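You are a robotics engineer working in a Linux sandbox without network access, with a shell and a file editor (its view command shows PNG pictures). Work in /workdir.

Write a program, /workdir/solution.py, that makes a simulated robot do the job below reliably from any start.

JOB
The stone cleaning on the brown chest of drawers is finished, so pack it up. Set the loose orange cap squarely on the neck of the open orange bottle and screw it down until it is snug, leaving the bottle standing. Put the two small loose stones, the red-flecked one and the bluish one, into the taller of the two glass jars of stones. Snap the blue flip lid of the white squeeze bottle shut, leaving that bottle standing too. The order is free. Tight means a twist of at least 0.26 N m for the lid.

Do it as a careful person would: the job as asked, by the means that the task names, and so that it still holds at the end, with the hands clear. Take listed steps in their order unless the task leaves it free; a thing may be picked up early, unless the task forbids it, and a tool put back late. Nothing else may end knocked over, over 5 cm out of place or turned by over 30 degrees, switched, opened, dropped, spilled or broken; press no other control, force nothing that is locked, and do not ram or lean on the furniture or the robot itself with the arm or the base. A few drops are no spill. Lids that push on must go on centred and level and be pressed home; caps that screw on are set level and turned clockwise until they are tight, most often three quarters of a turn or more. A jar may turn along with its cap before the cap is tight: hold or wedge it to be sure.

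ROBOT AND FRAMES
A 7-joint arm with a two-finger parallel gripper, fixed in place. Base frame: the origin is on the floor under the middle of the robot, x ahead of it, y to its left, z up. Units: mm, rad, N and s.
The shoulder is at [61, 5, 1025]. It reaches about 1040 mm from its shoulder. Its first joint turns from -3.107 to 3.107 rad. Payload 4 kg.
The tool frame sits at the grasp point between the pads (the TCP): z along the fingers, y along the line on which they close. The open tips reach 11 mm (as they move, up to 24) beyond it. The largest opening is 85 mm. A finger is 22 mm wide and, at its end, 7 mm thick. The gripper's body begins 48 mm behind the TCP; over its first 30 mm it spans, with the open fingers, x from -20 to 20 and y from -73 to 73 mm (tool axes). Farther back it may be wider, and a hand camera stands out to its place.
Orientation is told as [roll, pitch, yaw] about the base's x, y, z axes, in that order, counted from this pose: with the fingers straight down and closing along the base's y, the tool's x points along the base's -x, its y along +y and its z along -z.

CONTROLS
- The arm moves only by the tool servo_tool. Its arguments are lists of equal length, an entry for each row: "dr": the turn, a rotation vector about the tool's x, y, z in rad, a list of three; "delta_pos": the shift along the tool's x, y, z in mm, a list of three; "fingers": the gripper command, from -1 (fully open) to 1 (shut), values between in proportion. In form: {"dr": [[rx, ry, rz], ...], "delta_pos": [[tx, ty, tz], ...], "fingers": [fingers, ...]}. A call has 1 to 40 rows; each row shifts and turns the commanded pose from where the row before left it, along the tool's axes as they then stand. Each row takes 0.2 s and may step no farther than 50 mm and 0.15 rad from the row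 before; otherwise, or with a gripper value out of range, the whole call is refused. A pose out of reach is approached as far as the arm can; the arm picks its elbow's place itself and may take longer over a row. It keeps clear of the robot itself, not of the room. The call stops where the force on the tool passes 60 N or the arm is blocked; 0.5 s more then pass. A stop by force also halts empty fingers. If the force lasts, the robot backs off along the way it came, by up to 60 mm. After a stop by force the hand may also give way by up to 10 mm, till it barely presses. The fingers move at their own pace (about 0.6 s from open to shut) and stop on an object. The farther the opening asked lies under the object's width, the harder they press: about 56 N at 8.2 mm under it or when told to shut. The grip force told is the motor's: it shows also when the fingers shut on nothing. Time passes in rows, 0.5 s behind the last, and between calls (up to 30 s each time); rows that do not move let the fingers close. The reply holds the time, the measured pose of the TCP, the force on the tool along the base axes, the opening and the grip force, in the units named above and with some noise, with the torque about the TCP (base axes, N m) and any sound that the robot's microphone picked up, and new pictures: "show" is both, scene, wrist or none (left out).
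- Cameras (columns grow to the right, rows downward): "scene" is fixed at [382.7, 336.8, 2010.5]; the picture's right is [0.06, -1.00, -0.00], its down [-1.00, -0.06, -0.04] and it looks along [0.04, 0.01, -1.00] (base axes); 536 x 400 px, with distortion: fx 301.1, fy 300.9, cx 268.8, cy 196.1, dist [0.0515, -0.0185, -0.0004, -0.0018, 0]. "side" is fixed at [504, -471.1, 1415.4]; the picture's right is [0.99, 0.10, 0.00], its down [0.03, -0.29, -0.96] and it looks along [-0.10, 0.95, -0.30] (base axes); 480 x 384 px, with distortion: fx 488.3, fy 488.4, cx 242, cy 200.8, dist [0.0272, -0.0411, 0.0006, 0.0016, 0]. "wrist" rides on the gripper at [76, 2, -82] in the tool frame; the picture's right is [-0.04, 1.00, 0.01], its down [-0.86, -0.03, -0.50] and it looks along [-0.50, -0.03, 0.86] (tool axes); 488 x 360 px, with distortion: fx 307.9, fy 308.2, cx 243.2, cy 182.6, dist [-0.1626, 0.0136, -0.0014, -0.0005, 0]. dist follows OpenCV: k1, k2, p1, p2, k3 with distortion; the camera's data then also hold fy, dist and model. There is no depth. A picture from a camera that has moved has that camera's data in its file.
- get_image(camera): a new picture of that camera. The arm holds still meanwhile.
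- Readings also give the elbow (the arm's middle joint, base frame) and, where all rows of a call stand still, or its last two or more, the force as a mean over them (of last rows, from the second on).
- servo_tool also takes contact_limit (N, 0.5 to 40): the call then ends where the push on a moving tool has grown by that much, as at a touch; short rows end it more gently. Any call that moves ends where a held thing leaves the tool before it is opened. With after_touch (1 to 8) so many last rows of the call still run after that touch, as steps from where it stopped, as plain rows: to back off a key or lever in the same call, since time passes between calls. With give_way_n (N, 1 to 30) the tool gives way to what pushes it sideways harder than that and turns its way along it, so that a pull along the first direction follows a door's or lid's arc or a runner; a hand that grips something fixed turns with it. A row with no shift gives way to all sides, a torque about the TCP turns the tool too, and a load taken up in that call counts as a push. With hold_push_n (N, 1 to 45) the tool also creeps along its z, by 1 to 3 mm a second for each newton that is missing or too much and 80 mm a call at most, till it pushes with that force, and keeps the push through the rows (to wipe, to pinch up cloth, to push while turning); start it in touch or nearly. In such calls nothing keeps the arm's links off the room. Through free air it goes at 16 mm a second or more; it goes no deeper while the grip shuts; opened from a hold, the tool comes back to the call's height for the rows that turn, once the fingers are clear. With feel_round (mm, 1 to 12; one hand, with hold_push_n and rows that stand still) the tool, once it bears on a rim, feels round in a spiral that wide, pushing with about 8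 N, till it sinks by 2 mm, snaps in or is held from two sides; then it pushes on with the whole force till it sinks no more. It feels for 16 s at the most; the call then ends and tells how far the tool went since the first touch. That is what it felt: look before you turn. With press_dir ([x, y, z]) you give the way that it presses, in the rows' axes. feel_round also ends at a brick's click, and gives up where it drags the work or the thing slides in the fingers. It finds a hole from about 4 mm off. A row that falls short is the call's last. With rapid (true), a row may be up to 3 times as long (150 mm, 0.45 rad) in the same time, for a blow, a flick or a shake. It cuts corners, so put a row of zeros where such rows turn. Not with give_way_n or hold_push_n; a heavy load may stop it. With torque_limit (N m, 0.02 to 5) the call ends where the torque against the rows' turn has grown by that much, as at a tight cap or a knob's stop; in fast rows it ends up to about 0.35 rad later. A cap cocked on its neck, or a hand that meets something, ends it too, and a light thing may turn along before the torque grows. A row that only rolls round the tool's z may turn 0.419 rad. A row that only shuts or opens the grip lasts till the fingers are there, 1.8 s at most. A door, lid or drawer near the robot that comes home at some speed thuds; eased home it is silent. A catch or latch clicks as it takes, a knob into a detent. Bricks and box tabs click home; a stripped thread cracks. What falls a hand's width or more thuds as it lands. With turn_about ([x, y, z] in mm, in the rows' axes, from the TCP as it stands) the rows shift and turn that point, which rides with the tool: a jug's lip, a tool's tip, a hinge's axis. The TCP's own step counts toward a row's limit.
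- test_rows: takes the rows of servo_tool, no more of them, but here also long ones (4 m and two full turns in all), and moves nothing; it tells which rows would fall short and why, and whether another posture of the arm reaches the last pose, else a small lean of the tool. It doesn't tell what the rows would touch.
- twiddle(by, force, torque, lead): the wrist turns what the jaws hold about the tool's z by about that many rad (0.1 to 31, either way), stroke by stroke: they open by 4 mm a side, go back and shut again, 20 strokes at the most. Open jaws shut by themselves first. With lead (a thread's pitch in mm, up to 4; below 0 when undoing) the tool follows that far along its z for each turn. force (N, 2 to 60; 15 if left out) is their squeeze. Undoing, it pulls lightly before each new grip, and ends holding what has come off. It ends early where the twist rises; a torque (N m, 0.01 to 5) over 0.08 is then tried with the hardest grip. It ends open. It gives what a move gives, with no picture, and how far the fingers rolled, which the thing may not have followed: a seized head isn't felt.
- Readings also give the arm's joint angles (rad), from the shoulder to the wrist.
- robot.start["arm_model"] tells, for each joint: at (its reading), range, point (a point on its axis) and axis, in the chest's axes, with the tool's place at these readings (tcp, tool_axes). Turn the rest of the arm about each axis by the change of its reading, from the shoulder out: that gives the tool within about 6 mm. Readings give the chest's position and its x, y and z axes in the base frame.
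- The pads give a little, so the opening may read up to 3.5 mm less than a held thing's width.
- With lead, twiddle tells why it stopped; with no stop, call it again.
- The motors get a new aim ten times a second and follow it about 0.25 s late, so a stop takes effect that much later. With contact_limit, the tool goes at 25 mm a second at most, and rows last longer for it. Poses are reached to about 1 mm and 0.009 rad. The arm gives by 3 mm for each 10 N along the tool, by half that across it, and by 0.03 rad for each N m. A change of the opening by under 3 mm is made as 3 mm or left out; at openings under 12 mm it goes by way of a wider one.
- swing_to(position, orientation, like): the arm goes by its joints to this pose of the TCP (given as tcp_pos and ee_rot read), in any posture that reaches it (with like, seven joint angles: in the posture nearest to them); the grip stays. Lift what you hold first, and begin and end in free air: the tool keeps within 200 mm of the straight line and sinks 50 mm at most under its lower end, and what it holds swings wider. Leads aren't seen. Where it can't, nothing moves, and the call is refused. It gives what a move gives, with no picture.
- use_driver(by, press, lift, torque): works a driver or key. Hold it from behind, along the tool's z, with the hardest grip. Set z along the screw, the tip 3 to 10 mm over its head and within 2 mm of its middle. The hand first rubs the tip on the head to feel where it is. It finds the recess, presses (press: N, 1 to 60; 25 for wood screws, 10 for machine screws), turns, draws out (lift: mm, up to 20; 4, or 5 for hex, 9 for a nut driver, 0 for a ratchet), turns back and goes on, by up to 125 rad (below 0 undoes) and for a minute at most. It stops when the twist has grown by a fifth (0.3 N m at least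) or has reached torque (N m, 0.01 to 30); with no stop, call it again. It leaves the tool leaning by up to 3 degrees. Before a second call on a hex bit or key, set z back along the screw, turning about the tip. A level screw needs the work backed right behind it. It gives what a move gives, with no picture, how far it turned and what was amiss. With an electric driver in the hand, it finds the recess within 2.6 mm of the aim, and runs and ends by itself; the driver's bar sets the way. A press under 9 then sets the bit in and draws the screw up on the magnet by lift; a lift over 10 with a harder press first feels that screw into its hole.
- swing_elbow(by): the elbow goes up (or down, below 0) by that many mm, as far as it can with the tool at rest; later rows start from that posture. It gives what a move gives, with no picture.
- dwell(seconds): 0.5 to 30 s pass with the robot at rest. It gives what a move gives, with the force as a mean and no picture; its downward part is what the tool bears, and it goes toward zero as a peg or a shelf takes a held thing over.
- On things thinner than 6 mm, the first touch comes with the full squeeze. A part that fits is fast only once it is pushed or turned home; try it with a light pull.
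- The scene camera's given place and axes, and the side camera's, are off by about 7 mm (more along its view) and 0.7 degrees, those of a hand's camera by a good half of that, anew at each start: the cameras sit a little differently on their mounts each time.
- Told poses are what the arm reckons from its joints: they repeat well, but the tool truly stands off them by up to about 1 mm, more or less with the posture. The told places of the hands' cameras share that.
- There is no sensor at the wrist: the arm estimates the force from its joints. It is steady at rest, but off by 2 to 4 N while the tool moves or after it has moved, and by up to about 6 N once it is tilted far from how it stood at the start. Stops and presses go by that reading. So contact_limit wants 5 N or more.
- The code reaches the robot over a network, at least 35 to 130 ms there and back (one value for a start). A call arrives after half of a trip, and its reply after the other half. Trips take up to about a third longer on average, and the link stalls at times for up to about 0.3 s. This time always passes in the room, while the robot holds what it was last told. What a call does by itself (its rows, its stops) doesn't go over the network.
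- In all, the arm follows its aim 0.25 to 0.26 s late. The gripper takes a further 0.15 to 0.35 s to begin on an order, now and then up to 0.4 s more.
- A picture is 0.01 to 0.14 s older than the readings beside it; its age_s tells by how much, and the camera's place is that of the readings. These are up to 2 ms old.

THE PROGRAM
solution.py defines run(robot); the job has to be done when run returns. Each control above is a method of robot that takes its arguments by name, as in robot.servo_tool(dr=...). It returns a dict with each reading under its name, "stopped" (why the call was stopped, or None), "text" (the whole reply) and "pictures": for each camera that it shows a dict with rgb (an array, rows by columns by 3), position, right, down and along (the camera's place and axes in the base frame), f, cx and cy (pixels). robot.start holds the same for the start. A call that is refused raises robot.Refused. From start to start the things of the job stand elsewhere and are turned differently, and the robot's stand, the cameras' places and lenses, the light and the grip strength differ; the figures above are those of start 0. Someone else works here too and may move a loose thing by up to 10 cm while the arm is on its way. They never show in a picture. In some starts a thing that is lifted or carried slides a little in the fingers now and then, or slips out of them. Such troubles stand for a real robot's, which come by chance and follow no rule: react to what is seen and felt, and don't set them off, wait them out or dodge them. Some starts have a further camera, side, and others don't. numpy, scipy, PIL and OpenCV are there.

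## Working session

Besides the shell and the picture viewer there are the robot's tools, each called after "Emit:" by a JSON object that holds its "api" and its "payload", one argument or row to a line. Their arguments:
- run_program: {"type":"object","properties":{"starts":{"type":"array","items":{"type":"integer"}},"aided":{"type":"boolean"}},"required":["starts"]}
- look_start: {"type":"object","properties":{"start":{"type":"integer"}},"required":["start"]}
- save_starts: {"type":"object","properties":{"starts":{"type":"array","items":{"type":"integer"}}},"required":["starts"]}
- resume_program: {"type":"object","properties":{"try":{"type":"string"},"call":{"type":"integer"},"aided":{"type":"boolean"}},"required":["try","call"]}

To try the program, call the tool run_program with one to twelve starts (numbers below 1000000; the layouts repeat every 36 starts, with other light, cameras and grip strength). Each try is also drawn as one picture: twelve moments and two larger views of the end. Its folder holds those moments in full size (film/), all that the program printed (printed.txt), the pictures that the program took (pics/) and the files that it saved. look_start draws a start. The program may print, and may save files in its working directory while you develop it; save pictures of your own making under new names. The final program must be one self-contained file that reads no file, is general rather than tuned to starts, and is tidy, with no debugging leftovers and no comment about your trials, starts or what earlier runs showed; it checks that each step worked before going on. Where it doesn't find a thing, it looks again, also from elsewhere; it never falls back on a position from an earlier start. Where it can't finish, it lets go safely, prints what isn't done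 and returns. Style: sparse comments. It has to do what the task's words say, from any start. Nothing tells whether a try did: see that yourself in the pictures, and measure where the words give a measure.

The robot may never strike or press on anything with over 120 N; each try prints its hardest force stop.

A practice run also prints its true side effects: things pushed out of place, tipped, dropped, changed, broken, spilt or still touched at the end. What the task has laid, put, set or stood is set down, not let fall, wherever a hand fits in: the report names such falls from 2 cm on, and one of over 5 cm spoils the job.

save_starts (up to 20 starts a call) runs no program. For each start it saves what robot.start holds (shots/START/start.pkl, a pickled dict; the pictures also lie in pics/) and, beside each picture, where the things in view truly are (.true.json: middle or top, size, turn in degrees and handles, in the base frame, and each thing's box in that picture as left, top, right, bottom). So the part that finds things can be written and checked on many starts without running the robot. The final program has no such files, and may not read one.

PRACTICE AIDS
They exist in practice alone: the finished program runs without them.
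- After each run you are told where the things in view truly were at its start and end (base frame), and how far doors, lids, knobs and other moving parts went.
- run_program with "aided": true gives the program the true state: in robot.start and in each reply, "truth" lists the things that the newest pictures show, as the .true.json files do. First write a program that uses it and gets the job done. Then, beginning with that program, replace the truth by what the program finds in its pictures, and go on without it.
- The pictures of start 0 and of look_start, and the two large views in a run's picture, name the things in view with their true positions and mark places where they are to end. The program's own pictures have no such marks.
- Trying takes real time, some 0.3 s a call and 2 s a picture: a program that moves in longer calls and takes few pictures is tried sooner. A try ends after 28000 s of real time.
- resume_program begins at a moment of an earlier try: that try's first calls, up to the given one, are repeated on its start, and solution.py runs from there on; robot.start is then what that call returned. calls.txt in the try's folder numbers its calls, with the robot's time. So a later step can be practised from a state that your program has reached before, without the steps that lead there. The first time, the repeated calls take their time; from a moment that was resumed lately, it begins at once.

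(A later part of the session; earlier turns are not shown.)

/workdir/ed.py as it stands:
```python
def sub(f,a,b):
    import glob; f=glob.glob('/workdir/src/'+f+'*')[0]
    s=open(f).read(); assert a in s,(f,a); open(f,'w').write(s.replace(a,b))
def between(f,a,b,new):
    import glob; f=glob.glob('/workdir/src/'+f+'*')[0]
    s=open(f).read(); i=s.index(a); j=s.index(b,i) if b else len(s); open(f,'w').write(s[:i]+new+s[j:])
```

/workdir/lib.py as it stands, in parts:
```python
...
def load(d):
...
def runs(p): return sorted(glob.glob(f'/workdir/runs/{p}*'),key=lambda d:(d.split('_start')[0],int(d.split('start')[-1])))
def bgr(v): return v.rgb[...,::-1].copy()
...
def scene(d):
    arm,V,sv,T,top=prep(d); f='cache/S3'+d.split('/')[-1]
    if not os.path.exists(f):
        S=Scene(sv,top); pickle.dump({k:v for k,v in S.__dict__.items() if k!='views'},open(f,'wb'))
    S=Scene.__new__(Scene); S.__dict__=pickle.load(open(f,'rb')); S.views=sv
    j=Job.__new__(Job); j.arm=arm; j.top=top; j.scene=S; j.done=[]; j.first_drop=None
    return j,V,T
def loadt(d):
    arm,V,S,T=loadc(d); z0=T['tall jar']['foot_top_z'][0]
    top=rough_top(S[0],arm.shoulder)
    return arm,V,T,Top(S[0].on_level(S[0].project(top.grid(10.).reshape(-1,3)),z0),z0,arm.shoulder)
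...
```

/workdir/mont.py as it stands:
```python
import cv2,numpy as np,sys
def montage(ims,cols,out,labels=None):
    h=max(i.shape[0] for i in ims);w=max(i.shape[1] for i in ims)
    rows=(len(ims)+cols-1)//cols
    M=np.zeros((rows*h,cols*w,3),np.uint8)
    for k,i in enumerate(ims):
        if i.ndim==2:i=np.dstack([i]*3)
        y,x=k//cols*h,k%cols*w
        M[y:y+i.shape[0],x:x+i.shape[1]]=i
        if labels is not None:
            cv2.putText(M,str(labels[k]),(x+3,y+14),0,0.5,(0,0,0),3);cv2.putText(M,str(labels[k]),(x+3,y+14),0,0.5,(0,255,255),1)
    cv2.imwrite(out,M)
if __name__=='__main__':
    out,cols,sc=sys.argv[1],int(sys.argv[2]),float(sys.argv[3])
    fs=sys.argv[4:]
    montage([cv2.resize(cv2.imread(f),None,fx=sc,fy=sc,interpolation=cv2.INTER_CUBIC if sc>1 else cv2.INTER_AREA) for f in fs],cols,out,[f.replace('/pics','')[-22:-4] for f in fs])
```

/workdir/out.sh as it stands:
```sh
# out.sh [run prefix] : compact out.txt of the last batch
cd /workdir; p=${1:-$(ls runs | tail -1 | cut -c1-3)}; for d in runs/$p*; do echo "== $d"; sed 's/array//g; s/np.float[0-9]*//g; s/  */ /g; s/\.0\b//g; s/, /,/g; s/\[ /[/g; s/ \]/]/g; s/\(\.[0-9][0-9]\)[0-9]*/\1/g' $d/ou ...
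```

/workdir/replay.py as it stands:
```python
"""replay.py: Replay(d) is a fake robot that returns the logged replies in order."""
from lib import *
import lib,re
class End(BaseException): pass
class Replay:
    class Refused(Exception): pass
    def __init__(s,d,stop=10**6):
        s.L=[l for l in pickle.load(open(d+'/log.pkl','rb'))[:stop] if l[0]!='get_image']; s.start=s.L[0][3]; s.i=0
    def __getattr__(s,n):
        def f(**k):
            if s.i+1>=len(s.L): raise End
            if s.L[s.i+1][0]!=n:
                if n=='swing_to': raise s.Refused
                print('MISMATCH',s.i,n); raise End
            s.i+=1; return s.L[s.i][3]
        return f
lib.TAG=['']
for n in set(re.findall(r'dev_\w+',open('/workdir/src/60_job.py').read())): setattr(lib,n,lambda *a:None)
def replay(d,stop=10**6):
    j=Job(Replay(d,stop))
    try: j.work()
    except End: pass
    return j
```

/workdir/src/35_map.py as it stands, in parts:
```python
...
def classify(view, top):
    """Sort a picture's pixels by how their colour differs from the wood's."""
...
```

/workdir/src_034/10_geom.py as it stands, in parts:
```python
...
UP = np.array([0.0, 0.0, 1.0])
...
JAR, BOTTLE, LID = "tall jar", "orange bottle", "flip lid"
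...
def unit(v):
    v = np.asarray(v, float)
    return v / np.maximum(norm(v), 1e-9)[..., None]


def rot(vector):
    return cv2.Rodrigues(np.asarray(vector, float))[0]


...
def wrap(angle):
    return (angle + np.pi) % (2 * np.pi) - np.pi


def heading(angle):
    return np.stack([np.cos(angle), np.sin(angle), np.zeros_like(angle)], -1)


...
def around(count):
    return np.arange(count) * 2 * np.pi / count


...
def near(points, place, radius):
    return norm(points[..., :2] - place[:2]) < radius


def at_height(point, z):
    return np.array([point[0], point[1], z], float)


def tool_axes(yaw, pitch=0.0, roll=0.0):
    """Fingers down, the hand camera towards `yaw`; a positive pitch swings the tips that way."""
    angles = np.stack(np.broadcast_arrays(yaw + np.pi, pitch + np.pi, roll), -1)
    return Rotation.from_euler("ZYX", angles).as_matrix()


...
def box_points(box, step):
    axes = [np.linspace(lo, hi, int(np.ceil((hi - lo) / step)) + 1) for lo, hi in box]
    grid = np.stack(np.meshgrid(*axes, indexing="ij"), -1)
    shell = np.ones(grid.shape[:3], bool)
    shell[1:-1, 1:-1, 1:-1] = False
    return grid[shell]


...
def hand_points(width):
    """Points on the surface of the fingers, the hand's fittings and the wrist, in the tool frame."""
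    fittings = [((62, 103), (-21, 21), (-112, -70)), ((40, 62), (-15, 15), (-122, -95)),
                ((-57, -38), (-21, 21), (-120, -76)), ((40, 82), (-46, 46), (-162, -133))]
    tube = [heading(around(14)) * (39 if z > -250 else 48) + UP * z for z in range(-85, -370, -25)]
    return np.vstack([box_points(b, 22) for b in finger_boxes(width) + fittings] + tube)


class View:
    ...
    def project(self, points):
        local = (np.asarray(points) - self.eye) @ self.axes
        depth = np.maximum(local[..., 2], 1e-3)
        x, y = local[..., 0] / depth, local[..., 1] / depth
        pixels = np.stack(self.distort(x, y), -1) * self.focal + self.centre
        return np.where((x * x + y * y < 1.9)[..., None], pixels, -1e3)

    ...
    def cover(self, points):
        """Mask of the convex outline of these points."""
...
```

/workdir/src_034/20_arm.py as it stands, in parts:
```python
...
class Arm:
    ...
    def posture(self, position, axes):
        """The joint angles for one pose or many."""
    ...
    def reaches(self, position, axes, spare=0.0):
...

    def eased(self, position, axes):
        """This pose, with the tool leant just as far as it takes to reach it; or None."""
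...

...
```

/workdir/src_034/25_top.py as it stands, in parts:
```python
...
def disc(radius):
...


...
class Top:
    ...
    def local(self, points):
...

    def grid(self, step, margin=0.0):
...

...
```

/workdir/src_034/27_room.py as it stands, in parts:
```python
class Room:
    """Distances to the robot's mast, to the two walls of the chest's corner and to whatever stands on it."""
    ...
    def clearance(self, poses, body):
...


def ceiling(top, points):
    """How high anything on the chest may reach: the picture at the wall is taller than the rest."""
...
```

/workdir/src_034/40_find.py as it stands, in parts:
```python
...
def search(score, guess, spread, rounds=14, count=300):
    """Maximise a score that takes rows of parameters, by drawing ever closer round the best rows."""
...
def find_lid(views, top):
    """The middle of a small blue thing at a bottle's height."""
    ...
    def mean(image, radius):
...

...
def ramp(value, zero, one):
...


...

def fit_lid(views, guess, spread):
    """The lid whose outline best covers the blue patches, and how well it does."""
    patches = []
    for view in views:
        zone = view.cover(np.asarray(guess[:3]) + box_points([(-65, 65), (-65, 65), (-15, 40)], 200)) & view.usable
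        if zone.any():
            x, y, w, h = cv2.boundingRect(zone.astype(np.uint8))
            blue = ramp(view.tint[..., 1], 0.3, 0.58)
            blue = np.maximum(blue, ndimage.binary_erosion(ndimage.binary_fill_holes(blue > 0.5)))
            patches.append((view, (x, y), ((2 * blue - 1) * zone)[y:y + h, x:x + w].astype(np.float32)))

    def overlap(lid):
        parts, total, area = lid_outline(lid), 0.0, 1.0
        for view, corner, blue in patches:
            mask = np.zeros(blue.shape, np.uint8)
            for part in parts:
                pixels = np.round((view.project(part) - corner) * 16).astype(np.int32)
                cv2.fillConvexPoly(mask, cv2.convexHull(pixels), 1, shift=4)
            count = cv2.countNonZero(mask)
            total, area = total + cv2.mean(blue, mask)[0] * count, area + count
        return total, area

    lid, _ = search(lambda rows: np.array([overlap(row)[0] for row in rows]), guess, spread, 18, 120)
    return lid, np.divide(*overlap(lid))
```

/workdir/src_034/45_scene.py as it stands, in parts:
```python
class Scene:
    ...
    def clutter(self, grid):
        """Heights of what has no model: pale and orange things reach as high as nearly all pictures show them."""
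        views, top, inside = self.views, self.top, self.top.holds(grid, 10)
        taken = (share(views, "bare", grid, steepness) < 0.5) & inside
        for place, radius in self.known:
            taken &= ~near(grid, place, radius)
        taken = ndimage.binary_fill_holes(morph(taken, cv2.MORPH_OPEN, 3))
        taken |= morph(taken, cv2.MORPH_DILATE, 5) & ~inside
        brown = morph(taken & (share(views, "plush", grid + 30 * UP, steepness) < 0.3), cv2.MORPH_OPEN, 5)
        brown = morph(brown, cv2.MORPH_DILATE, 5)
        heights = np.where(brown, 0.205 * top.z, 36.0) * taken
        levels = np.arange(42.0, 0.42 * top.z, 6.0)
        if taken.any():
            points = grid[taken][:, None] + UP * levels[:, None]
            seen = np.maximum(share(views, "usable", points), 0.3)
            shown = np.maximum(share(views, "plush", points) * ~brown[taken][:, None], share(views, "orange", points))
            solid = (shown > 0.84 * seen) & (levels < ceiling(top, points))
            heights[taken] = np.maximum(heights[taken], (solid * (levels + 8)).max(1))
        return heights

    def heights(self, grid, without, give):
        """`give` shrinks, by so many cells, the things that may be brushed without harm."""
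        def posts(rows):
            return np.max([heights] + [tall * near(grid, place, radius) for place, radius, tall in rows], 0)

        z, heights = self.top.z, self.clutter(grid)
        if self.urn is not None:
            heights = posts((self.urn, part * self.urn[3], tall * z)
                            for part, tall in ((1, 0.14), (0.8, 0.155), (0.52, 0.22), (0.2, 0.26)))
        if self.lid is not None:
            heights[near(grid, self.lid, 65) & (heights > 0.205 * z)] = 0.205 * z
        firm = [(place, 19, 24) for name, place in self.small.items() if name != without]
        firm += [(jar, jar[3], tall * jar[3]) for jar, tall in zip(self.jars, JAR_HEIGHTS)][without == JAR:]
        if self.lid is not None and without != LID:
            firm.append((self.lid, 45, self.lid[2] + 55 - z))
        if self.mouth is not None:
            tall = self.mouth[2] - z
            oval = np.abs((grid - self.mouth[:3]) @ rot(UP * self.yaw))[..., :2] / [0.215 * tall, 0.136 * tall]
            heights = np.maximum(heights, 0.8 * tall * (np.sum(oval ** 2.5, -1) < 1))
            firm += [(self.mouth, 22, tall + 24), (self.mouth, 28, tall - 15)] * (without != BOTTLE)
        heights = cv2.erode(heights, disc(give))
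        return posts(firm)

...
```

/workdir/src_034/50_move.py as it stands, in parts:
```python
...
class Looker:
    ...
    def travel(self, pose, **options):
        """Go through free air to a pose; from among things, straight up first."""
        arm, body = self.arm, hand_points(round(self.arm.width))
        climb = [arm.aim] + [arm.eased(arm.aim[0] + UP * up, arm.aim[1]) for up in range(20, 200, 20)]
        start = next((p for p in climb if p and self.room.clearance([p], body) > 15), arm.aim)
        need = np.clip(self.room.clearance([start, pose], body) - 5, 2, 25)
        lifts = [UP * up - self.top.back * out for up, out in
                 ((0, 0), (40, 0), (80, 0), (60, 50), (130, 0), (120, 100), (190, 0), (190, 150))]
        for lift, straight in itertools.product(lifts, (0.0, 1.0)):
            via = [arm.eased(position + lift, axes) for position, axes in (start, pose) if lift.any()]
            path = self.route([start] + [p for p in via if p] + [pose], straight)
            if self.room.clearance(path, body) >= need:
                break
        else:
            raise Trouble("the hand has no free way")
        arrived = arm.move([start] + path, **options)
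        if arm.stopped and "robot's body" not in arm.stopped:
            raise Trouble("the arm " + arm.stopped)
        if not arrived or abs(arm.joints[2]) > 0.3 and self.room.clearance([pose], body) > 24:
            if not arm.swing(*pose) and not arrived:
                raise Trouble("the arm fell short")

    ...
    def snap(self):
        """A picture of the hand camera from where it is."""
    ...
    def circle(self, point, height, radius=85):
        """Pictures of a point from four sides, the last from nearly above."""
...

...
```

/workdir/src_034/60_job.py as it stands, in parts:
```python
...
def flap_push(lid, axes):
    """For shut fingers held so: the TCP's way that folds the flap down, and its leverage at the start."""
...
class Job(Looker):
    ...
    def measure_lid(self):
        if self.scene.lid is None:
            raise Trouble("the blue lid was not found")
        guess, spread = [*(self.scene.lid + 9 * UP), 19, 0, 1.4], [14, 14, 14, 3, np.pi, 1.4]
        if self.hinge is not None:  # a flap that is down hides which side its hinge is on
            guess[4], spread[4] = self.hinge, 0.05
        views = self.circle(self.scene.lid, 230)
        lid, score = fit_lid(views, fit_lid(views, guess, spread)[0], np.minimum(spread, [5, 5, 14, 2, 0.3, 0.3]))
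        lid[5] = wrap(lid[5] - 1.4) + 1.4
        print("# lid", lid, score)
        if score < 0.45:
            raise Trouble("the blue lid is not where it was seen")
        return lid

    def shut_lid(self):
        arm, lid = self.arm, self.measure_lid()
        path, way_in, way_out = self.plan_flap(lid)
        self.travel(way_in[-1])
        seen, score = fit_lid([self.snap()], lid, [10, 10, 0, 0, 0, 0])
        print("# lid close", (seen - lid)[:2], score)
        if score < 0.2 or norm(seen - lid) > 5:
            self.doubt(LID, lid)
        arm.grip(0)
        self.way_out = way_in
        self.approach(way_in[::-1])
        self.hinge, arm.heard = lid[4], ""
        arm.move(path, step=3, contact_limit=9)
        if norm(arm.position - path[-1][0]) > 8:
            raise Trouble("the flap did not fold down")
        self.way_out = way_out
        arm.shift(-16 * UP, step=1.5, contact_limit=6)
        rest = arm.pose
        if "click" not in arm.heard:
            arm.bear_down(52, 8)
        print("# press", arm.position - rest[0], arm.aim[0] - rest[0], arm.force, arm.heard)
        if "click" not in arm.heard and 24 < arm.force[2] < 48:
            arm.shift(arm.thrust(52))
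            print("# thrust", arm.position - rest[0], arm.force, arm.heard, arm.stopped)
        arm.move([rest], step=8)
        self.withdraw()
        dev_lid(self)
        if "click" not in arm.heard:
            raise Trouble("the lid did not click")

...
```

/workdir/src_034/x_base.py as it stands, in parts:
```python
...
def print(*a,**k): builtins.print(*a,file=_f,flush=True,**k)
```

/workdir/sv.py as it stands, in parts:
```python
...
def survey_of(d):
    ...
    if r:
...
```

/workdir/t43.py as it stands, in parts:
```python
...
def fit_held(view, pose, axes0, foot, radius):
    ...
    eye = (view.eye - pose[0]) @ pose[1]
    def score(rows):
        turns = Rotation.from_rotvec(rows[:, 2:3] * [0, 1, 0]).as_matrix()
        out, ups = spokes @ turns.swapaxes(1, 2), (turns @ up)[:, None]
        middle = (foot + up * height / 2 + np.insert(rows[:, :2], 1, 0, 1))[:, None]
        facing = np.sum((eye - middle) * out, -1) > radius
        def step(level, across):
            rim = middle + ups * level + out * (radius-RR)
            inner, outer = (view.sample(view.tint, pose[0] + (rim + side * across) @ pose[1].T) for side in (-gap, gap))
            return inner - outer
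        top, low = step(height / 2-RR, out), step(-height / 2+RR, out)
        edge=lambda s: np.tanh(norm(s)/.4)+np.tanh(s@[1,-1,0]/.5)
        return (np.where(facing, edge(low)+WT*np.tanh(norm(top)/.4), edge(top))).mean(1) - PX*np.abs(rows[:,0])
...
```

```bash
cd /workdir; sh out.sh 034_start184 | grep -E "lid|flap|press"; sh out.sh 034_start163 | sed -n '/# lid/,$p' | uniq -c | head -20; sh out.sh 034 | grep -E "# lid|# seat"; cat t68.py
```

```text
# lid [454.67 56.38 1097.73 21.38 1.52 3.5] 0.91
# flap -0.82 14
# lid close [0.17 1.32] 0.87
# press [-0.3 1.4 -11.6] [0.08 1.49 -12.] [1.3 1.1 4.] 
@ lid 150 [457,99,974] 176 0
flip lid: the lid did not click
# lid [454.5 56.44 1098.13 21.56 1.52 3.53] 0.90
# flap -0.73 14
# lid close [0.05 -1.19] 0.79
# press [-0.4 -0.5 -10.3] [0.33 0.95 -12.] [2.2 1.9 3.4] 
@ lid 150 [457,99,974] 176 0
flip lid: the lid did not click
# lid [457.16 96.28 1073.53 20.87 1.49 0.28] 0.94
# flap -1 14
# lid close [-0.5 1.1] 0.81
# press [-0.4 -0.2 0.] [0.29 0.21 -29.31] [-4.3 -1.9 50.8] 
@ lid 150 [457,99,974] 176 0
flip lid: the lid did not click
# lid [457.28 96.86 1073.72 21.17 1.63 0.18] 0.93
# flap -1 14
# lid close [-0.97 0.76] 0.81
# press [-0.3 -0.1 0.] [-0.26 0.27 -29.04] [-6.4 -0.8 51.4] 
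@ lid 150 [457,99,974] 176 0
flip lid: the lid did not click
# lid [454.55 56.4 1098.62 21.48 1.52 3.52] 0.91
# flap -0.49 14
# lid close [-1.16 0.49] 0.75
# press [-0.6 0.3 -0.7] [0.88 3.93 -21.93] [-3.1 -6.4 51.4] 
@ lid 150 [457,99,974] 176 0
flip lid: the lid did not click
# lid [457.48 96.6 1074.03 20.95 1.81 0.27] 0.93
# flap -1 14
# lid close [-0.8 -0.02] 0.81
# press [-0.3 0. 0.] [-0.83 -0.11 -28.37] [-3.8 -1.2 51.6] 
@ lid 150 [457,99,974] 176 0
flip lid: the lid did not click
flip lid: NOT done
      1 # lid [402.36 77.1 1046.74 19.95 -1.57 2.45] 0.96
      1 # flap -0.36 5
      1 # lid close [-5.24 4.51] 0.52
      1 flip lid: the flip lid is no longer where it was seen
     11 # the hand has no free way
      1 flip lid: too few pictures
     11 # the hand has no free way
      1 flip lid: too few pictures
     11 # the hand has no free way
      1 flip lid: too few pictures
     11 # the hand has no free way
      1 flip lid: too few pictures
     11 # the hand has no free way
      1 flip lid: too few pictures
      1 orange cap: done
      1 red-flecked stone: done
      1 bluish stone: done
      1 flip lid: NOT done
# seat 0 0 15.97
# lid [456.73 98.52 1085.9 21.12 -1.64 2.47] 0.88
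# lid close [0.03 -0.29] 0.91
# seat 0 0 16.12
# lid [416.55 -37.28 970.56 19.23 -1.6 1.8] 0.96
# lid close [-0.75 0.29] 0.90
# seat 1 0.67 17.57
# lid [256.17 -825.23 960.76 18.02 -1.87 2.1] 0.96
# lid close [-0.2 -0.64] 0.92
# seat 1 0 15.98
# lid [421.35 -436.9 940.95 17.54 -1.57 1.96] 0.96
# lid close [0.52 0.65] 0.79
# seat 4 0 17.41
# lid [502.46 -267.15 1086.07 20.58 -1.64 2.12] 0.96
# lid close [-0.22 -0.15] 0.94
# seat 0 1.90 20.20
# lid [835.37 -181.4 1048.83 20.53 -0.75 2.14] 0.96
# lid close [0.37 -0.82] 0.94
# seat 0 0 15.60
# lid [402.36 77.1 1046.74 19.95 -1.57 2.45] 0.96
# lid close [-5.24 4.51] 0.52
# seat 0 0 19.32
# lid [454.67 56.38 1097.73 21.38 1.52 3.5] 0.91
# lid close [0.17 1.32] 0.87
# lid [454.5 56.44 1098.13 21.56 1.52 3.53] 0.90
# lid close [0.05 -1.19] 0.79
# lid [457.16 96.28 1073.53 20.87 1.49 0.28] 0.94
# lid close [-0.5 1.1] 0.81
# lid [457.28 96.86 1073.72 21.17 1.63 0.18] 0.93
# lid close [-0.97 0.76] 0.81
# lid [454.55 56.4 1098.62 21.48 1.52 3.52] 0.91
# lid close [-1.16 0.49] 0.75
# lid [457.48 96.6 1074.03 20.95 1.81 0.27] 0.93
# lid close [-0.8 -0.02] 0.81
from sv import *
lib.print=lambda *a:None
f='cache/lids.pkl'
if not os.path.exists(f):
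    D=[]
    for d in sum([runs(a) for a in ('021','022','023','025','026','027')],[]):
        if d.endswith('025_start51'): continue
        arm,V,T,top=loadt(d); R=[v for v in V if v.tag==LID]
        if len(R)<5 or abs(R[0].eye[2]-top.z*1.25-230)>60: continue
        sv,top,T0=survey_of(d); T=R[3].T
        for v in R: v.T=None
        D.append((d[14:],top,R[:5],find_lid(sv,top),T['cream cleanser'],T['cream cleanser flip lid']))
    pickle.dump(D,open(f,'wb'))
for d,top,vs,g,b,l in pickle.load(open(f,'rb')):
    for v in vs: classify(v,top)
    c=at_height(b['centre'],b['foot_top_z'][1]); t=time.time(); out=[]
    lid=[*(g+9*UP),19,0,1.4]
    for spread in ([14,14,14,3,np.pi,1.4],[5,5,14,2,.3,.3]):
        lid,s=fit_lid(vs[:4],lid,spread)
        out+=[(lid[:3]-c).round().astype(int),'%.1f %d %d %.2f |'%(lid[3]/top.z*800,np.degrees(wrap(lid[4]-np.radians(b['yaw']+90))),np.degrees(wrap(lid[5]-np.radians(l['now']))),s)]
    print(d[1:3],d[9:],(g-c).round().astype(int),*out)
```

```bash
cd /workdir && cat > t82.py <<'E'
from lib import *
R=[]
for d in sys.argv[1:]:
    arm,V,T,top=loadt('/workdir/runs/'+d); W=[v for v in V if v.tag==LID][:5]; A=[];B=[]
    for v in W:
        classify(v,top); c=v.project(np.array(v.T['cream cleanser flip lid']['centre'])*.5+.5*at_height(v.T['cream cleanser']['centre'],v.T['cream cleanser flip lid']['centre'][2]))
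        A.append(cv2.resize(cv2.getRectSubPix(bgr(v),(150,150),tuple(c)),None,fx=2,fy=2))
        B.append(cv2.resize(cv2.getRectSubPix((np.dstack([ramp(v.tint[...,1],.3,.58),v.usable*.2,ramp(v.tint[...,1],.44,.45)])*255).astype(np.uint8),(150,150),tuple(c)),None,fx=2,fy=2))
    R+=[np.hstack(A),np.hstack(B)]
cv2.imwrite('v.png',np.vstack(R))
E
python3 t82.py 034_start184 034_start163
```

```text
(no output)
```

View /workdir/v.png

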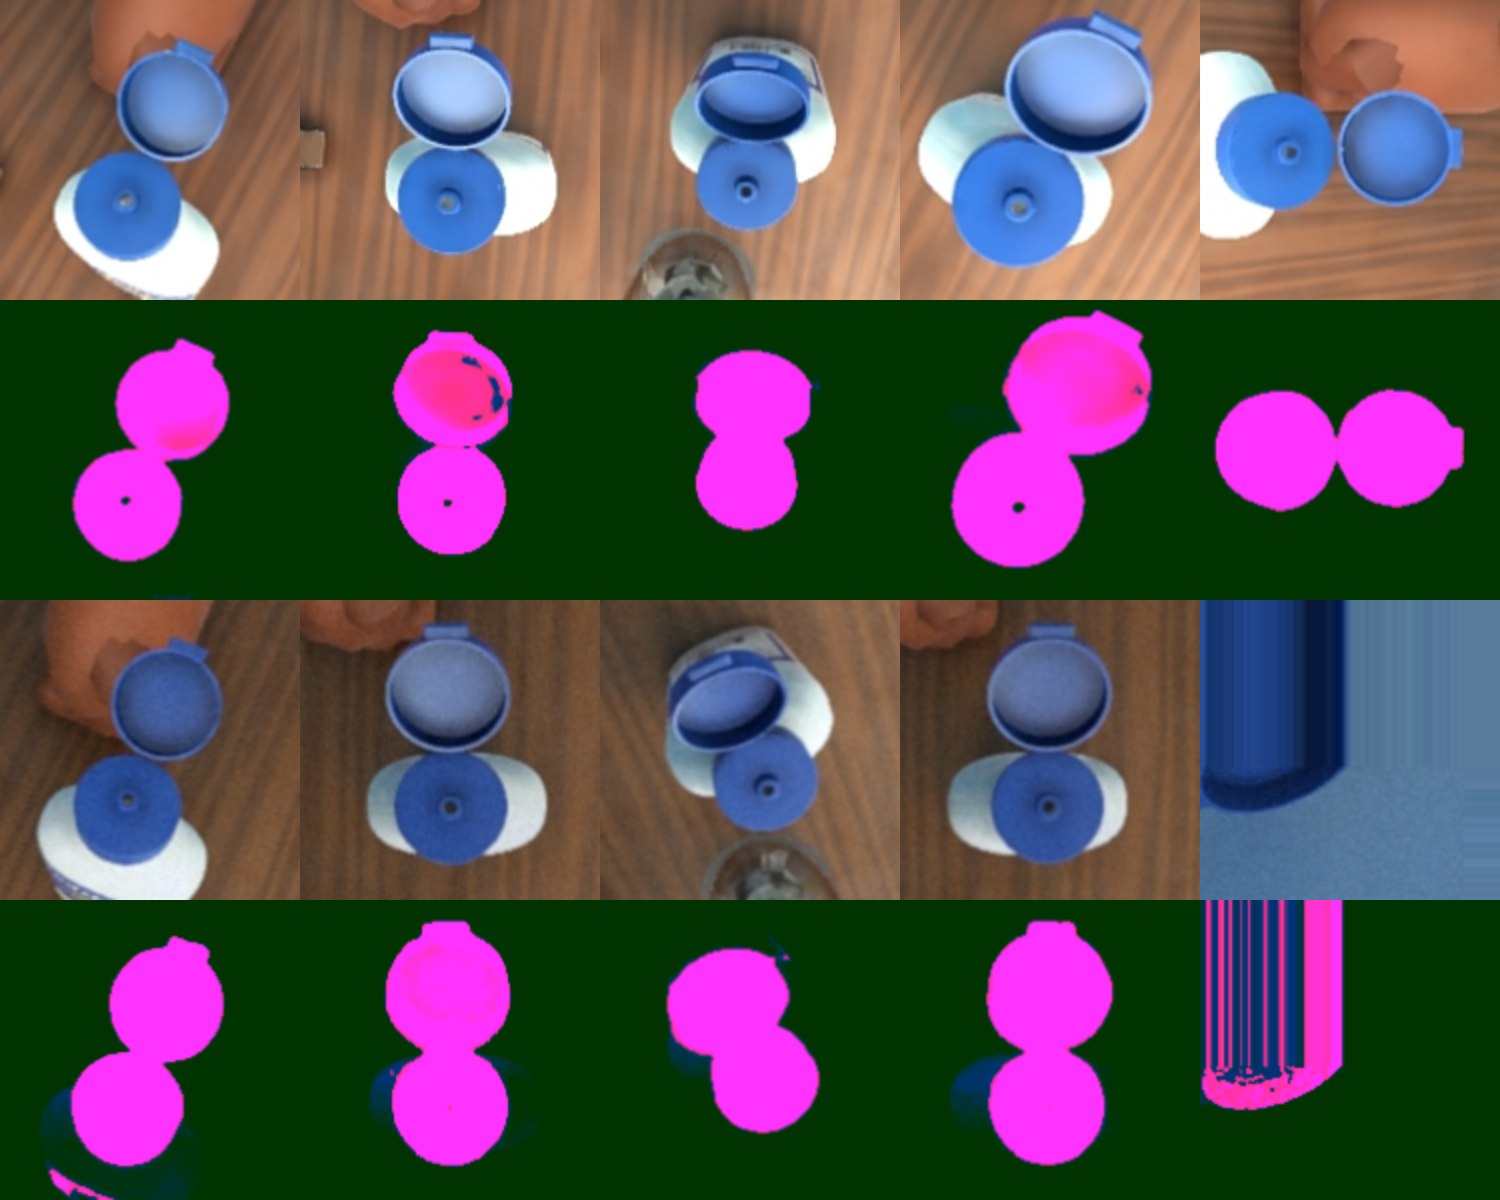

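```bash
cd /workdir && grep -h "# flap" runs/02[3-7]*/out.txt runs/03*/out.txt | awk '{printf "%.2f/%s ",$3,$4}'; echo; grep "# flap" runs/026_start55/out.txt; cat > t83.py <<'E'
from replay import *
lib.print=lambda *a:None
lib.Job.recover=lambda s:(_ for _ in ()).throw(End)
j=replay('runs/034_start163'); j.robot=j.arm.robot=None; j.calibration.sift=None
pickle.dump(j,open('cache/j163.pkl','wb'))
a=j.arm; print(a.position,a.axes[:,2],a.joints,j.top.z,j.top.local(a.position),j.top.half)
g=j.top.grid(4.,60); h=j.scene.heights(g,LID,0)
cv2.imwrite('v.png',cv2.resize(cv2.applyColorMap(np.clip(h.T*.8,0,255).astype(np.uint8),cv2.COLORMAP_JET),None,fx=4,fy=4,interpolation=0))
room=Room(j.top,lambda p:ceiling(j.top,p)); body=hand_points(85)
for up in range(0,200,20):
    p=a.eased(a.aim[0]+UP*up,a.aim[1]); print(up,p and (room.clearance([p],body),p[1][:,2],a.posture(*p)))
E
time python3 t83.py
```

```text
0.90/17.214932743214227 0.90/16.311149500665845 0.00/34.55081036317869 0.00/19.80085975380962 0.00/18.970440779932233 0.00/37.47975127418715 0.60/17.958541087585832 0.90/20.03708801814481 0.75/18.085865024205088 0.75/16.757973816857376 0.00/21.685072995044834 0.00/19.532222541478177 0.75/24.197649829148126 0.90/14.180766324447564 0.75/15.478753693452635 0.60/25.303969715285437 0.00/36.2586965403284 0.75/23.91769715019246 0.75/18.62465296049465 0.00/30.485724775309226 0.75/16.283637319866 0.00/29.48949457901972 0.00/18.730675516422934 0.60/24.34960802595615 -1.00/14 -1.00/14 -1.00/14 -1.00/14 -0.83/14 -1.00/14 -0.73/14 -1.00/14 -1.00/14 -0.62/14 -1.00/14 -0.99/14 -0.62/14 -0.36/5 -0.83/14 -0.73/14 -1.00/14 -1.00/14 -0.50/14 -1.00/14 
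# flap 0.0 18.730675516422934 14Traceback (most recent call last):
  File "/workdir/t83.py", line 4, in <module>
    j=replay('runs/034_start163'); j.robot=j.arm.robot=None; j.calibration.sift=None
  File "/workdir/replay.py", line 21, in replay
    try: j.work()
         ~~~~~~^^
  File "/workdir/src/60_job.py", line 686, in work
    self.attempt(name, steps[name])
    ~~~~~~~~~~~~^^^^^^^^^^^^^^^^^^^
  File "/workdir/src/60_job.py", line 671, in attempt
    step()
    ~~~~^^
  File "/workdir/src/60_job.py", line 554, in screw_cap
    twist = self.tighten(screwer, mouth, yaw)
  File "/workdir/src/60_job.py", line 521, in tighten
    print("# lags", *LAGS, round(np.degrees(turn)), screwer.total)
                     ^^^^
NameError: name 'LAGS' is not defined

real	0m28.285s
user	0m28.868s
sys	0m1.461s
```

View /workdir/v.png

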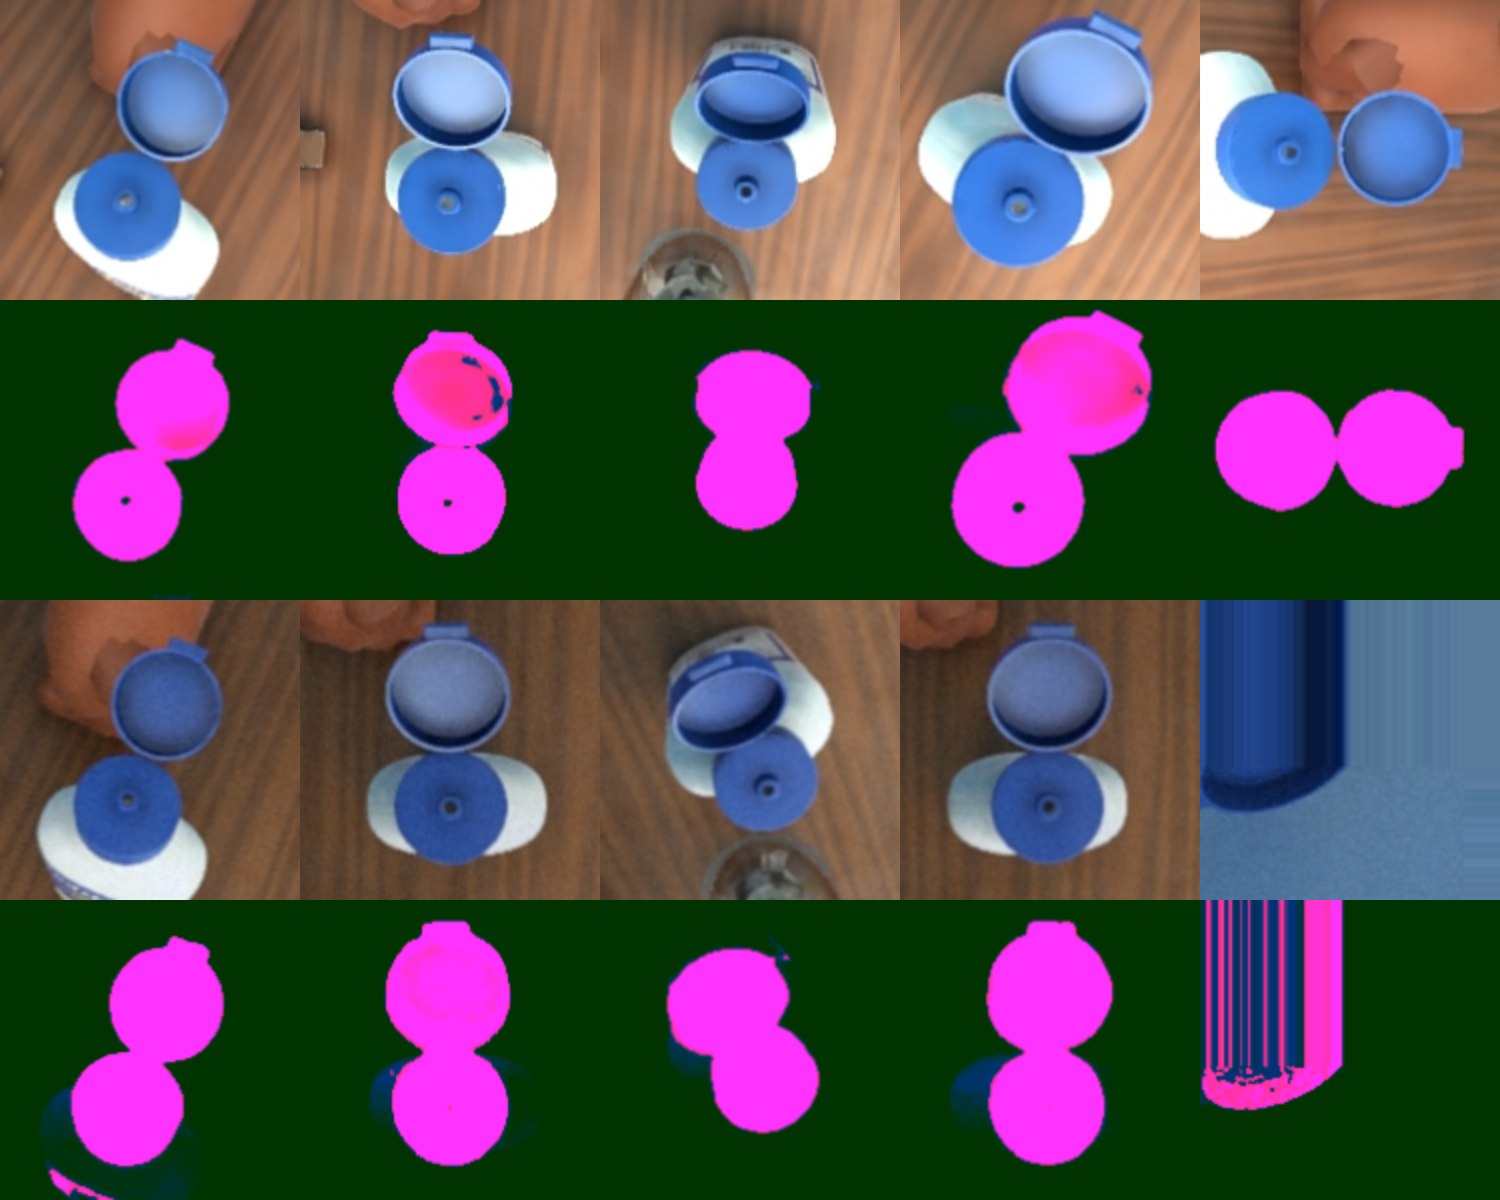

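View /workdir/runs/034_start163/film.png

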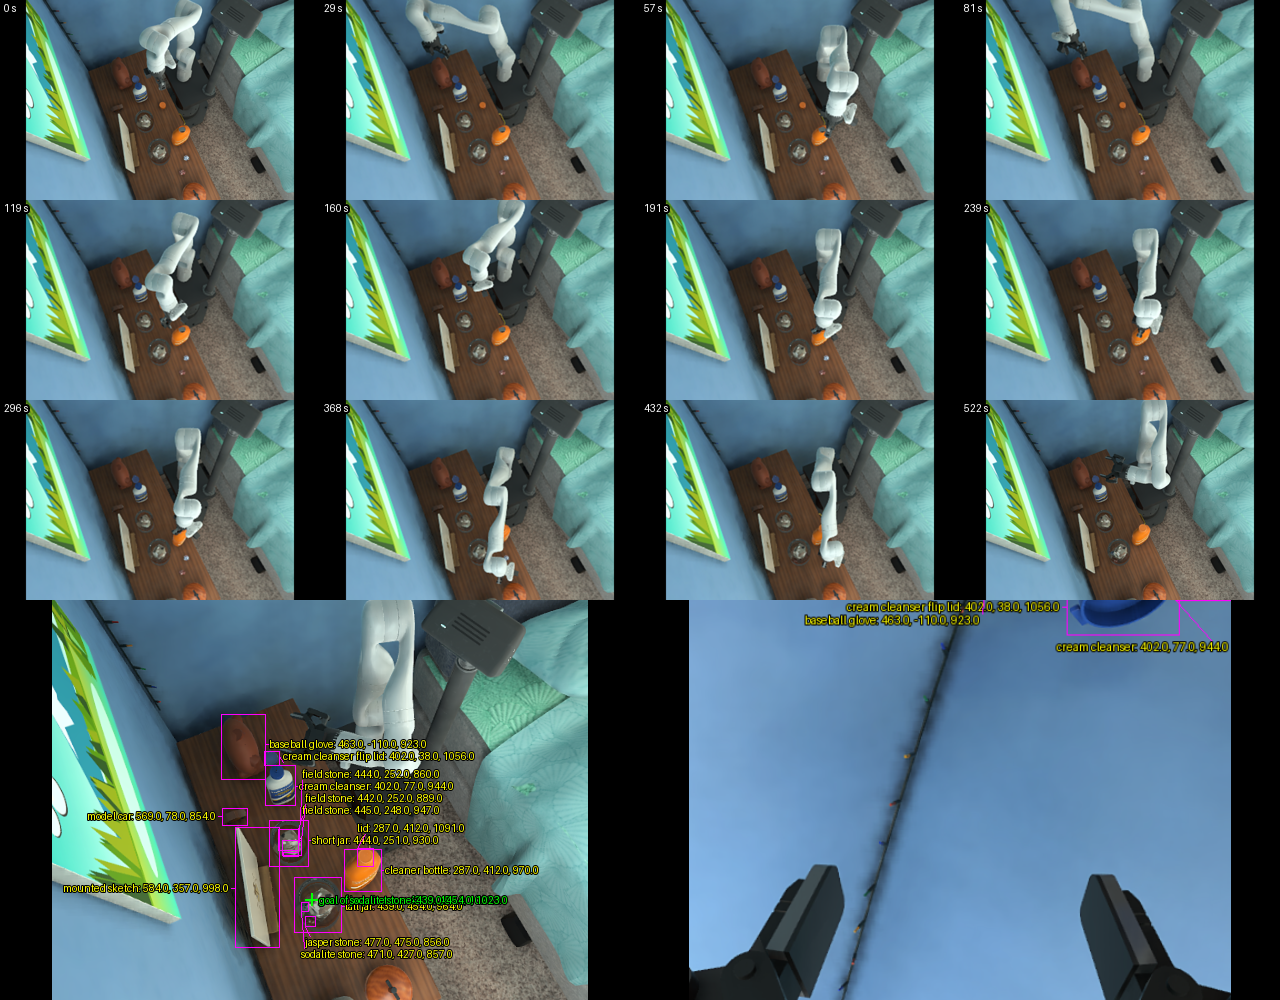

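```bash
cd /workdir; sed -i "s/^lib.TAG=\[''\]/lib.TAG=['']; lib.LAGS=[]/" replay.py && sed -i 's/fx=4,fy=4/fx=3,fy=3/' t83.py && time python3 t83.py
```

```text
[ 340.5   56.6 1191.4] [ 0.7 -0.7 -0.3] [ 1.2  0.1 -0.   2.1  1.   1.9  1.1] 842.25 [220.3 -97.7 349.2] [524. 214.]
0 (np.float32(-2.0), array([ 0.7, -0.7, -0.3]), array([1.3, 0.1, 0. , 2.1, 1. , 1.8, 1.1]))
20 (np.float32(-2.0), array([ 0.7, -0.7, -0.2]), array([1.3, 0.1, 0. , 2.1, 1.1, 1.9, 1. ]))
40 (np.float32(-2.0), array([ 0.7, -0.7, -0.1]), array([1.4, 0.1, 0. , 2.1, 1.1, 1.9, 0.9]))
60 None
80 None
100 None
120 None
140 None
160 None
180 None
real	0m45.463s
user	0m44.627s
sys	0m3.195s
```

View /workdir/v.png

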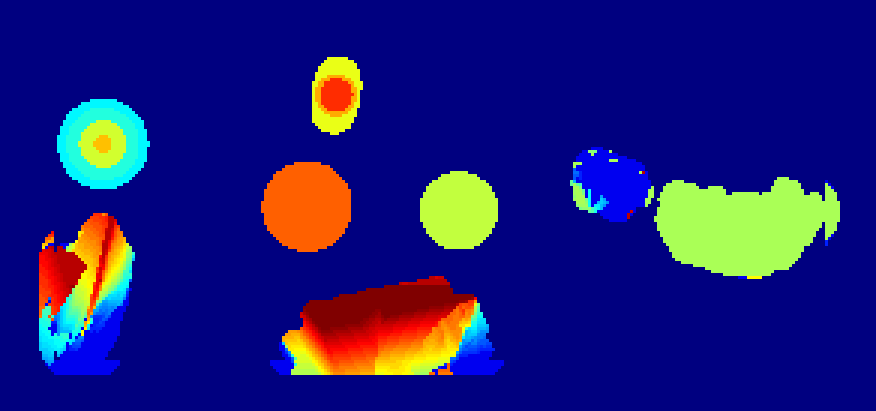

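```bash
cd /workdir && cat > t84.py <<'E'
from replay import *
j=pickle.load(open('cache/j163.pkl','rb')); lid=np.array([402.36,77.1,1046.74,19.95,-1.57,2.45])
print(j.scene.lid)
arm, room, body = j.arm, j.scene.room(LID), hand_points(0); plans=[]
for lean, side, yaw in itertools.product(np.arange(0, 1.25, 0.15), around(16), around(12)):
    axes = rot(heading(side) * lean) @ tool_axes(yaw + lid[4])
    if (lean == 0 and side) or not arm.reaches(lid[:3] + UP * 15 - 24 * axes[:, 2], axes): continue
    places, leverage = flap_push(lid, axes)
    if arm.reaches(np.array(places), axes, 0.02).all():
        merit = min(leverage, 18) - 10 * lean - abs(arm.posture(places[0], axes)[6]) - abs(np.sin(2 * yaw))
        path=[(place, axes) for place in places]
        plans.append((merit,lean,leverage,room.clearance(path,body),*(places[0]+24*axes[:,2]-lid[:3])))
P=np.array(sorted(plans,reverse=True)); np.set_printoptions(precision=2)
print(len(P)); print(P[:8]); print(P[P[:,3]>5][:6]); print(0.205*j.top.z+j.top.z-lid[2])
E
python3 t84.py
```

```text
[ 400.2   72.7 1036. ]
539
[[ 18.     0.    19.94  -1.18   0.06 -76.04   7.95]
 [ 16.62   0.    19.94   0.11   5.84 -80.53   7.95]
 [ 16.5    0.15  20.29   2.39  10.56 -75.59   6.57]
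 [ 16.45   0.15  22.22   0.93  10.43 -74.85   5.65]
 [ 16.45   0.15  18.16   0.11  10.95 -76.28   7.7 ]
 [ 16.44   0.    19.94   1.63   0.06 -79.54   7.95]
 [ 16.42   0.    19.94   1.63   0.06 -79.54   7.95]
 [ 16.4    0.15  23.71  -0.77  -1.   -74.67   6.1 ]]
[[ -1.49   1.2   12.15   6.43 -26.22 -70.78   0.7 ]
 [ -1.51   1.2   12.15   7.39 -26.87 -73.63   4.7 ]
 [ -3.07   1.2   12.15   7.39 -26.87 -73.63   4.7 ]
 [ -3.09   1.2   12.15   6.43 -26.22 -70.78   0.7 ]
 [ -5.92   0.75   2.5   12.74 -34.73 -69.6    7.75]
 [ -6.32   0.75   2.5    5.61 -30.83 -71.49  10.76]]
-31.828750000000014
```

```bash
cd /workdir && python3 - <<'E'
from ed import *
sub('45','''(solid * (levels + 8)).max(1))
        return heights''','''(solid * (levels + 8)).max(1))
        return cv2.morphologyEx(heights, cv2.MORPH_OPEN, disc(1))''')
sub('45','near(grid, self.lid, 65)','near(grid, self.lid, 85)')
sub('50','''        climb = [arm.aim] + [arm.eased(arm.aim[0] + UP * up, arm.aim[1]) for up in range(20, 200, 20)]
''','''        away = unit(at_height(arm.position - arm.shoulder, 0))
        climb = [arm.aim] + [arm.eased(arm.aim[0] + (UP + away * out) * up, arm.aim[1])
                             for out in (0, 0.5, -0.5, 1, -1) for up in range(20, 200, 20)]
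''')
sub('50','from among things, straight up first','from among things, up first')
sub('40','def fit_lid(views, guess, spread):','def fit_lid(views, guesses, spread):')
sub('40','''        zone = view.cover(np.asarray(guess[:3]) + box_points([(-65, 65), (-65, 65), (-15, 40)], 200)) & view.usable
''','''        zone = view.cover(guesses.mean(0)[:3] + box_points([(-70, 70), (-70, 70), (-25, 40)], 200)) & view.usable
''')
sub('40','''    lid, _ = search(lambda rows: np.array([overlap(row)[0] for row in rows]), guess, spread, 18, 120)
''','''    def score(rows):
        return np.array([overlap(row)[0] if -0.05 < row[5] < 2.7 else -np.inf for row in rows])

    lid, _ = max((search(score, guess, spread, 18, 120) for guess in guesses), key=lambda fit: fit[1])
''')
between('60','        guess, spread = [*(self.scene.lid + 9 * UP)','        print("# lid", lid','''        views = self.circle(self.scene.lid, 230)
        guesses = np.array([[*place, 19, 0, 1.4] for place in self.scene.lid + 5 * UP + 26 * heading(around(5))])
        lid, _ = fit_lid(views, guesses, [20, 20, 16, 3, np.pi, 1.3])
        lid, score = fit_lid(views, lid[None], [5, 5, 14, 2, 0.3, 0.3])
        if lid[5] < 0.6 and self.hinge is not None:  # a flap that is down hides which side its hinge is on
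            lid[4] = self.hinge
''')
sub('60','fit_lid([self.snap()], lid, ','fit_lid([self.snap()], lid[None], ')
E
cat > t68.py <<'E'
from sv import *
lib.print=lambda *a:None
f='cache/lids2.pkl'
if not os.path.exists(f):
    D=pickle.load(open('cache/lids.pkl','rb'))
    for d in runs('032')+runs('034'):
        arm,V,T,top=loadt(d); R=[v for v in V if v.tag==LID]
        if len(R)<5 or abs(R[0].eye[2]-top.z*1.25-230)>100: continue
        sv,top,T0=survey_of(d); T=R[3].T
        for v in R: v.T=None
        D.append((d[14:],top,R[:5],find_lid(sv,top),T['cream cleanser'],T['cream cleanser flip lid']))
    pickle.dump(D,open(f,'wb')); sys.exit()
class S: pass
for d,top,vs,g,b,l in pickle.load(open(f,'rb'))[int(sys.argv[1])::2]:
    for v in vs: classify(v,top)
    c=at_height(b['centre'],b['foot_top_z'][1]); t=time.time(); out=[]
    for p in (g,np.array(l['centre'])):
        j=Job.__new__(Job); j.hinge=None; j.scene=S; S.lid=p; j.circle=lambda *a:vs[:4]
        lid=j.measure_lid()
        out+=[*(lid[:3]-c).round().astype(int),'r%.0f %d %d |'%(lid[3]/top.z*800,np.degrees(wrap(lid[4]-np.radians(b['yaw']+90))),np.degrees(wrap(lid[5]-np.radians(l['now']))))]
    print(d[1:3],d[9:],round(l['now']),':',*out,'%.0fs'%(time.time()-t),flush=True)
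E
python3 t68.py 0; python3 t84.py | head -6; (OMP_NUM_THREADS=1 python3 t68.py 0 > o0.txt 2>&1 & OMP_NUM_THREADS=1 python3 t68.py 1 > o1.txt 2>&1; wait); cat o0.txt o1.txt
```

```text
[ 400.2   72.7 1036. ]
539
[[ 18.     0.    19.94  42.89   0.06 -76.04   7.95]
 [ 16.62   0.    19.94  40.98   5.84 -80.53   7.95]
 [ 16.5    0.15  20.29  38.76  10.56 -75.59   6.57]
 [ 16.45   0.15  22.22  37.8   10.43 -74.85   5.65]
21 1 125 : 0 1 1 r19 -1 -1 | 0 1 1 r19 -1 -2 | 14s
21 4 145 : 0 0 1 r20 0 -2 | 0 0 0 r20 0 -3 | 14s
21 9 104 : -1 0 3 r20 0 -3 | -1 0 3 r20 0 -2 | 12s
21 15 124 : 2 1 0 r19 0 -2 | 1 1 0 r19 0 -2 | 14s
22 6 103 : -1 0 0 r21 0 0 | -1 0 0 r21 0 0 | 15s
22 13 113 : 0 0 1 r19 0 0 | 0 0 1 r19 0 -1 | 15s
23 5 141 : 0 0 1 r18 0 -2 | 0 0 1 r18 0 -3 | 15s
23 12 148 : 1 0 0 r20 0 -4 | 1 0 1 r20 0 -4 | 14s
23 40 145 : 1 -1 1 r20 0 -3 | 1 -1 2 r19 0 -3 | 14s
25 39 137 : 0 0 1 r18 0 0 | 0 0 1 r18 0 -1 | 16s
25 45 104 : 0 0 1 r20 -1 -1 | 0 0 0 r20 0 -1 | 14s
26 44 105 : -1 0 1 r20 0 -1 | -1 0 1 r20 0 -1 | 14s
26 50 133 : 0 0 1 r21 0 -4 | 0 0 0 r21 0 -4 | 14s
26 55 146 : 0 0 1 r19 0 -4 | 0 0 1 r19 0 -4 | 14s
27 40 145 : 1 -1 0 r20 0 -5 | 1 -1 1 r20 0 -2 | 15s
27 46 110 : 0 -1 0 r20 -1 0 | 0 -1 0 r20 -1 0 | 14s
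32 122 133 : -1 0 1 r21 0 -2 | -1 0 1 r21 0 -2 | 15s
34 153 104 : 0 1 0 r20 0 0 | 0 1 0 r20 0 0 | 14s
34 157 113 : 0 0 1 r19 0 0 | 0 0 1 r19 0 0 | 15s
34 160 123 : 0 0 1 r20 0 0 | 0 0 0 r20 0 -1 | 14s
34 184 145 : 0 -1 0 r20 0 -4 | 0 -1 0 r20 0 -4 | 14s
21 3 137 : -1 0 0 r19 0 -3 | -1 0 0 r19 0 -3 | 13s
21 6 103 : -1 0 0 r21 -1 -1 | -1 0 1 r21 0 0 | 14s
21 13 113 : 0 -1 0 r19 2 0 | 0 -1 1 r19 2 0 | 10s
22 4 145 : 0 0 1 r20 0 -3 | 0 0 2 r20 0 -2 | 13s
22 9 104 : -1 0 3 r20 -1 -2 | -2 0 3 r20 0 -2 | 12s
23 2 119 : 0 0 -1 r19 0 -2 | 0 0 -1 r19 0 -2 | 15s
23 9 104 : -1 0 1 r20 0 -2 | -1 0 1 r20 0 -2 | 15s
23 18 116 : 0 0 1 r20 0 0 | 0 0 1 r20 0 0 | 15s
25 37 125 : -1 0 1 r18 0 0 | -1 0 1 r19 0 -1 | 15s
25 42 103 : 0 -1 1 r21 0 -1 | 0 -1 1 r21 0 -1 | 15s
25 900017 110 : 1 2 0 r20 0 -2 | 1 2 1 r20 0 -2 | 14s
26 49 113 : 2 0 0 r19 0 0 | 2 0 0 r18 0 0 | 15s
26 51 124 : 0 1 2 r18 0 0 | 0 1 2 r18 0 0 | 14s
26 78 103 : 0 0 0 r21 0 0 | 0 0 1 r21 0 0 | 15s
27 41 141 : 1 0 2 r18 0 0 | 1 0 2 r18 0 0 | 14s
32 112 145 : 0 0 1 r20 0 -4 | 0 0 1 r20 0 -3 | 15s
34 112 145 : 0 0 1 r20 0 -4 | 0 -1 0 r20 0 -4 | 15s
34 155 124 : 0 0 0 r19 0 -3 | 0 0 0 r19 0 -5 | 15s
34 159 124 : 0 1 0 r19 0 -3 | 1 1 -1 r19 0 -4 | 14s
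34 163 146 : 0 0 0 r19 0 -5 | 0 0 0 r19 0 -5 | 14s
```

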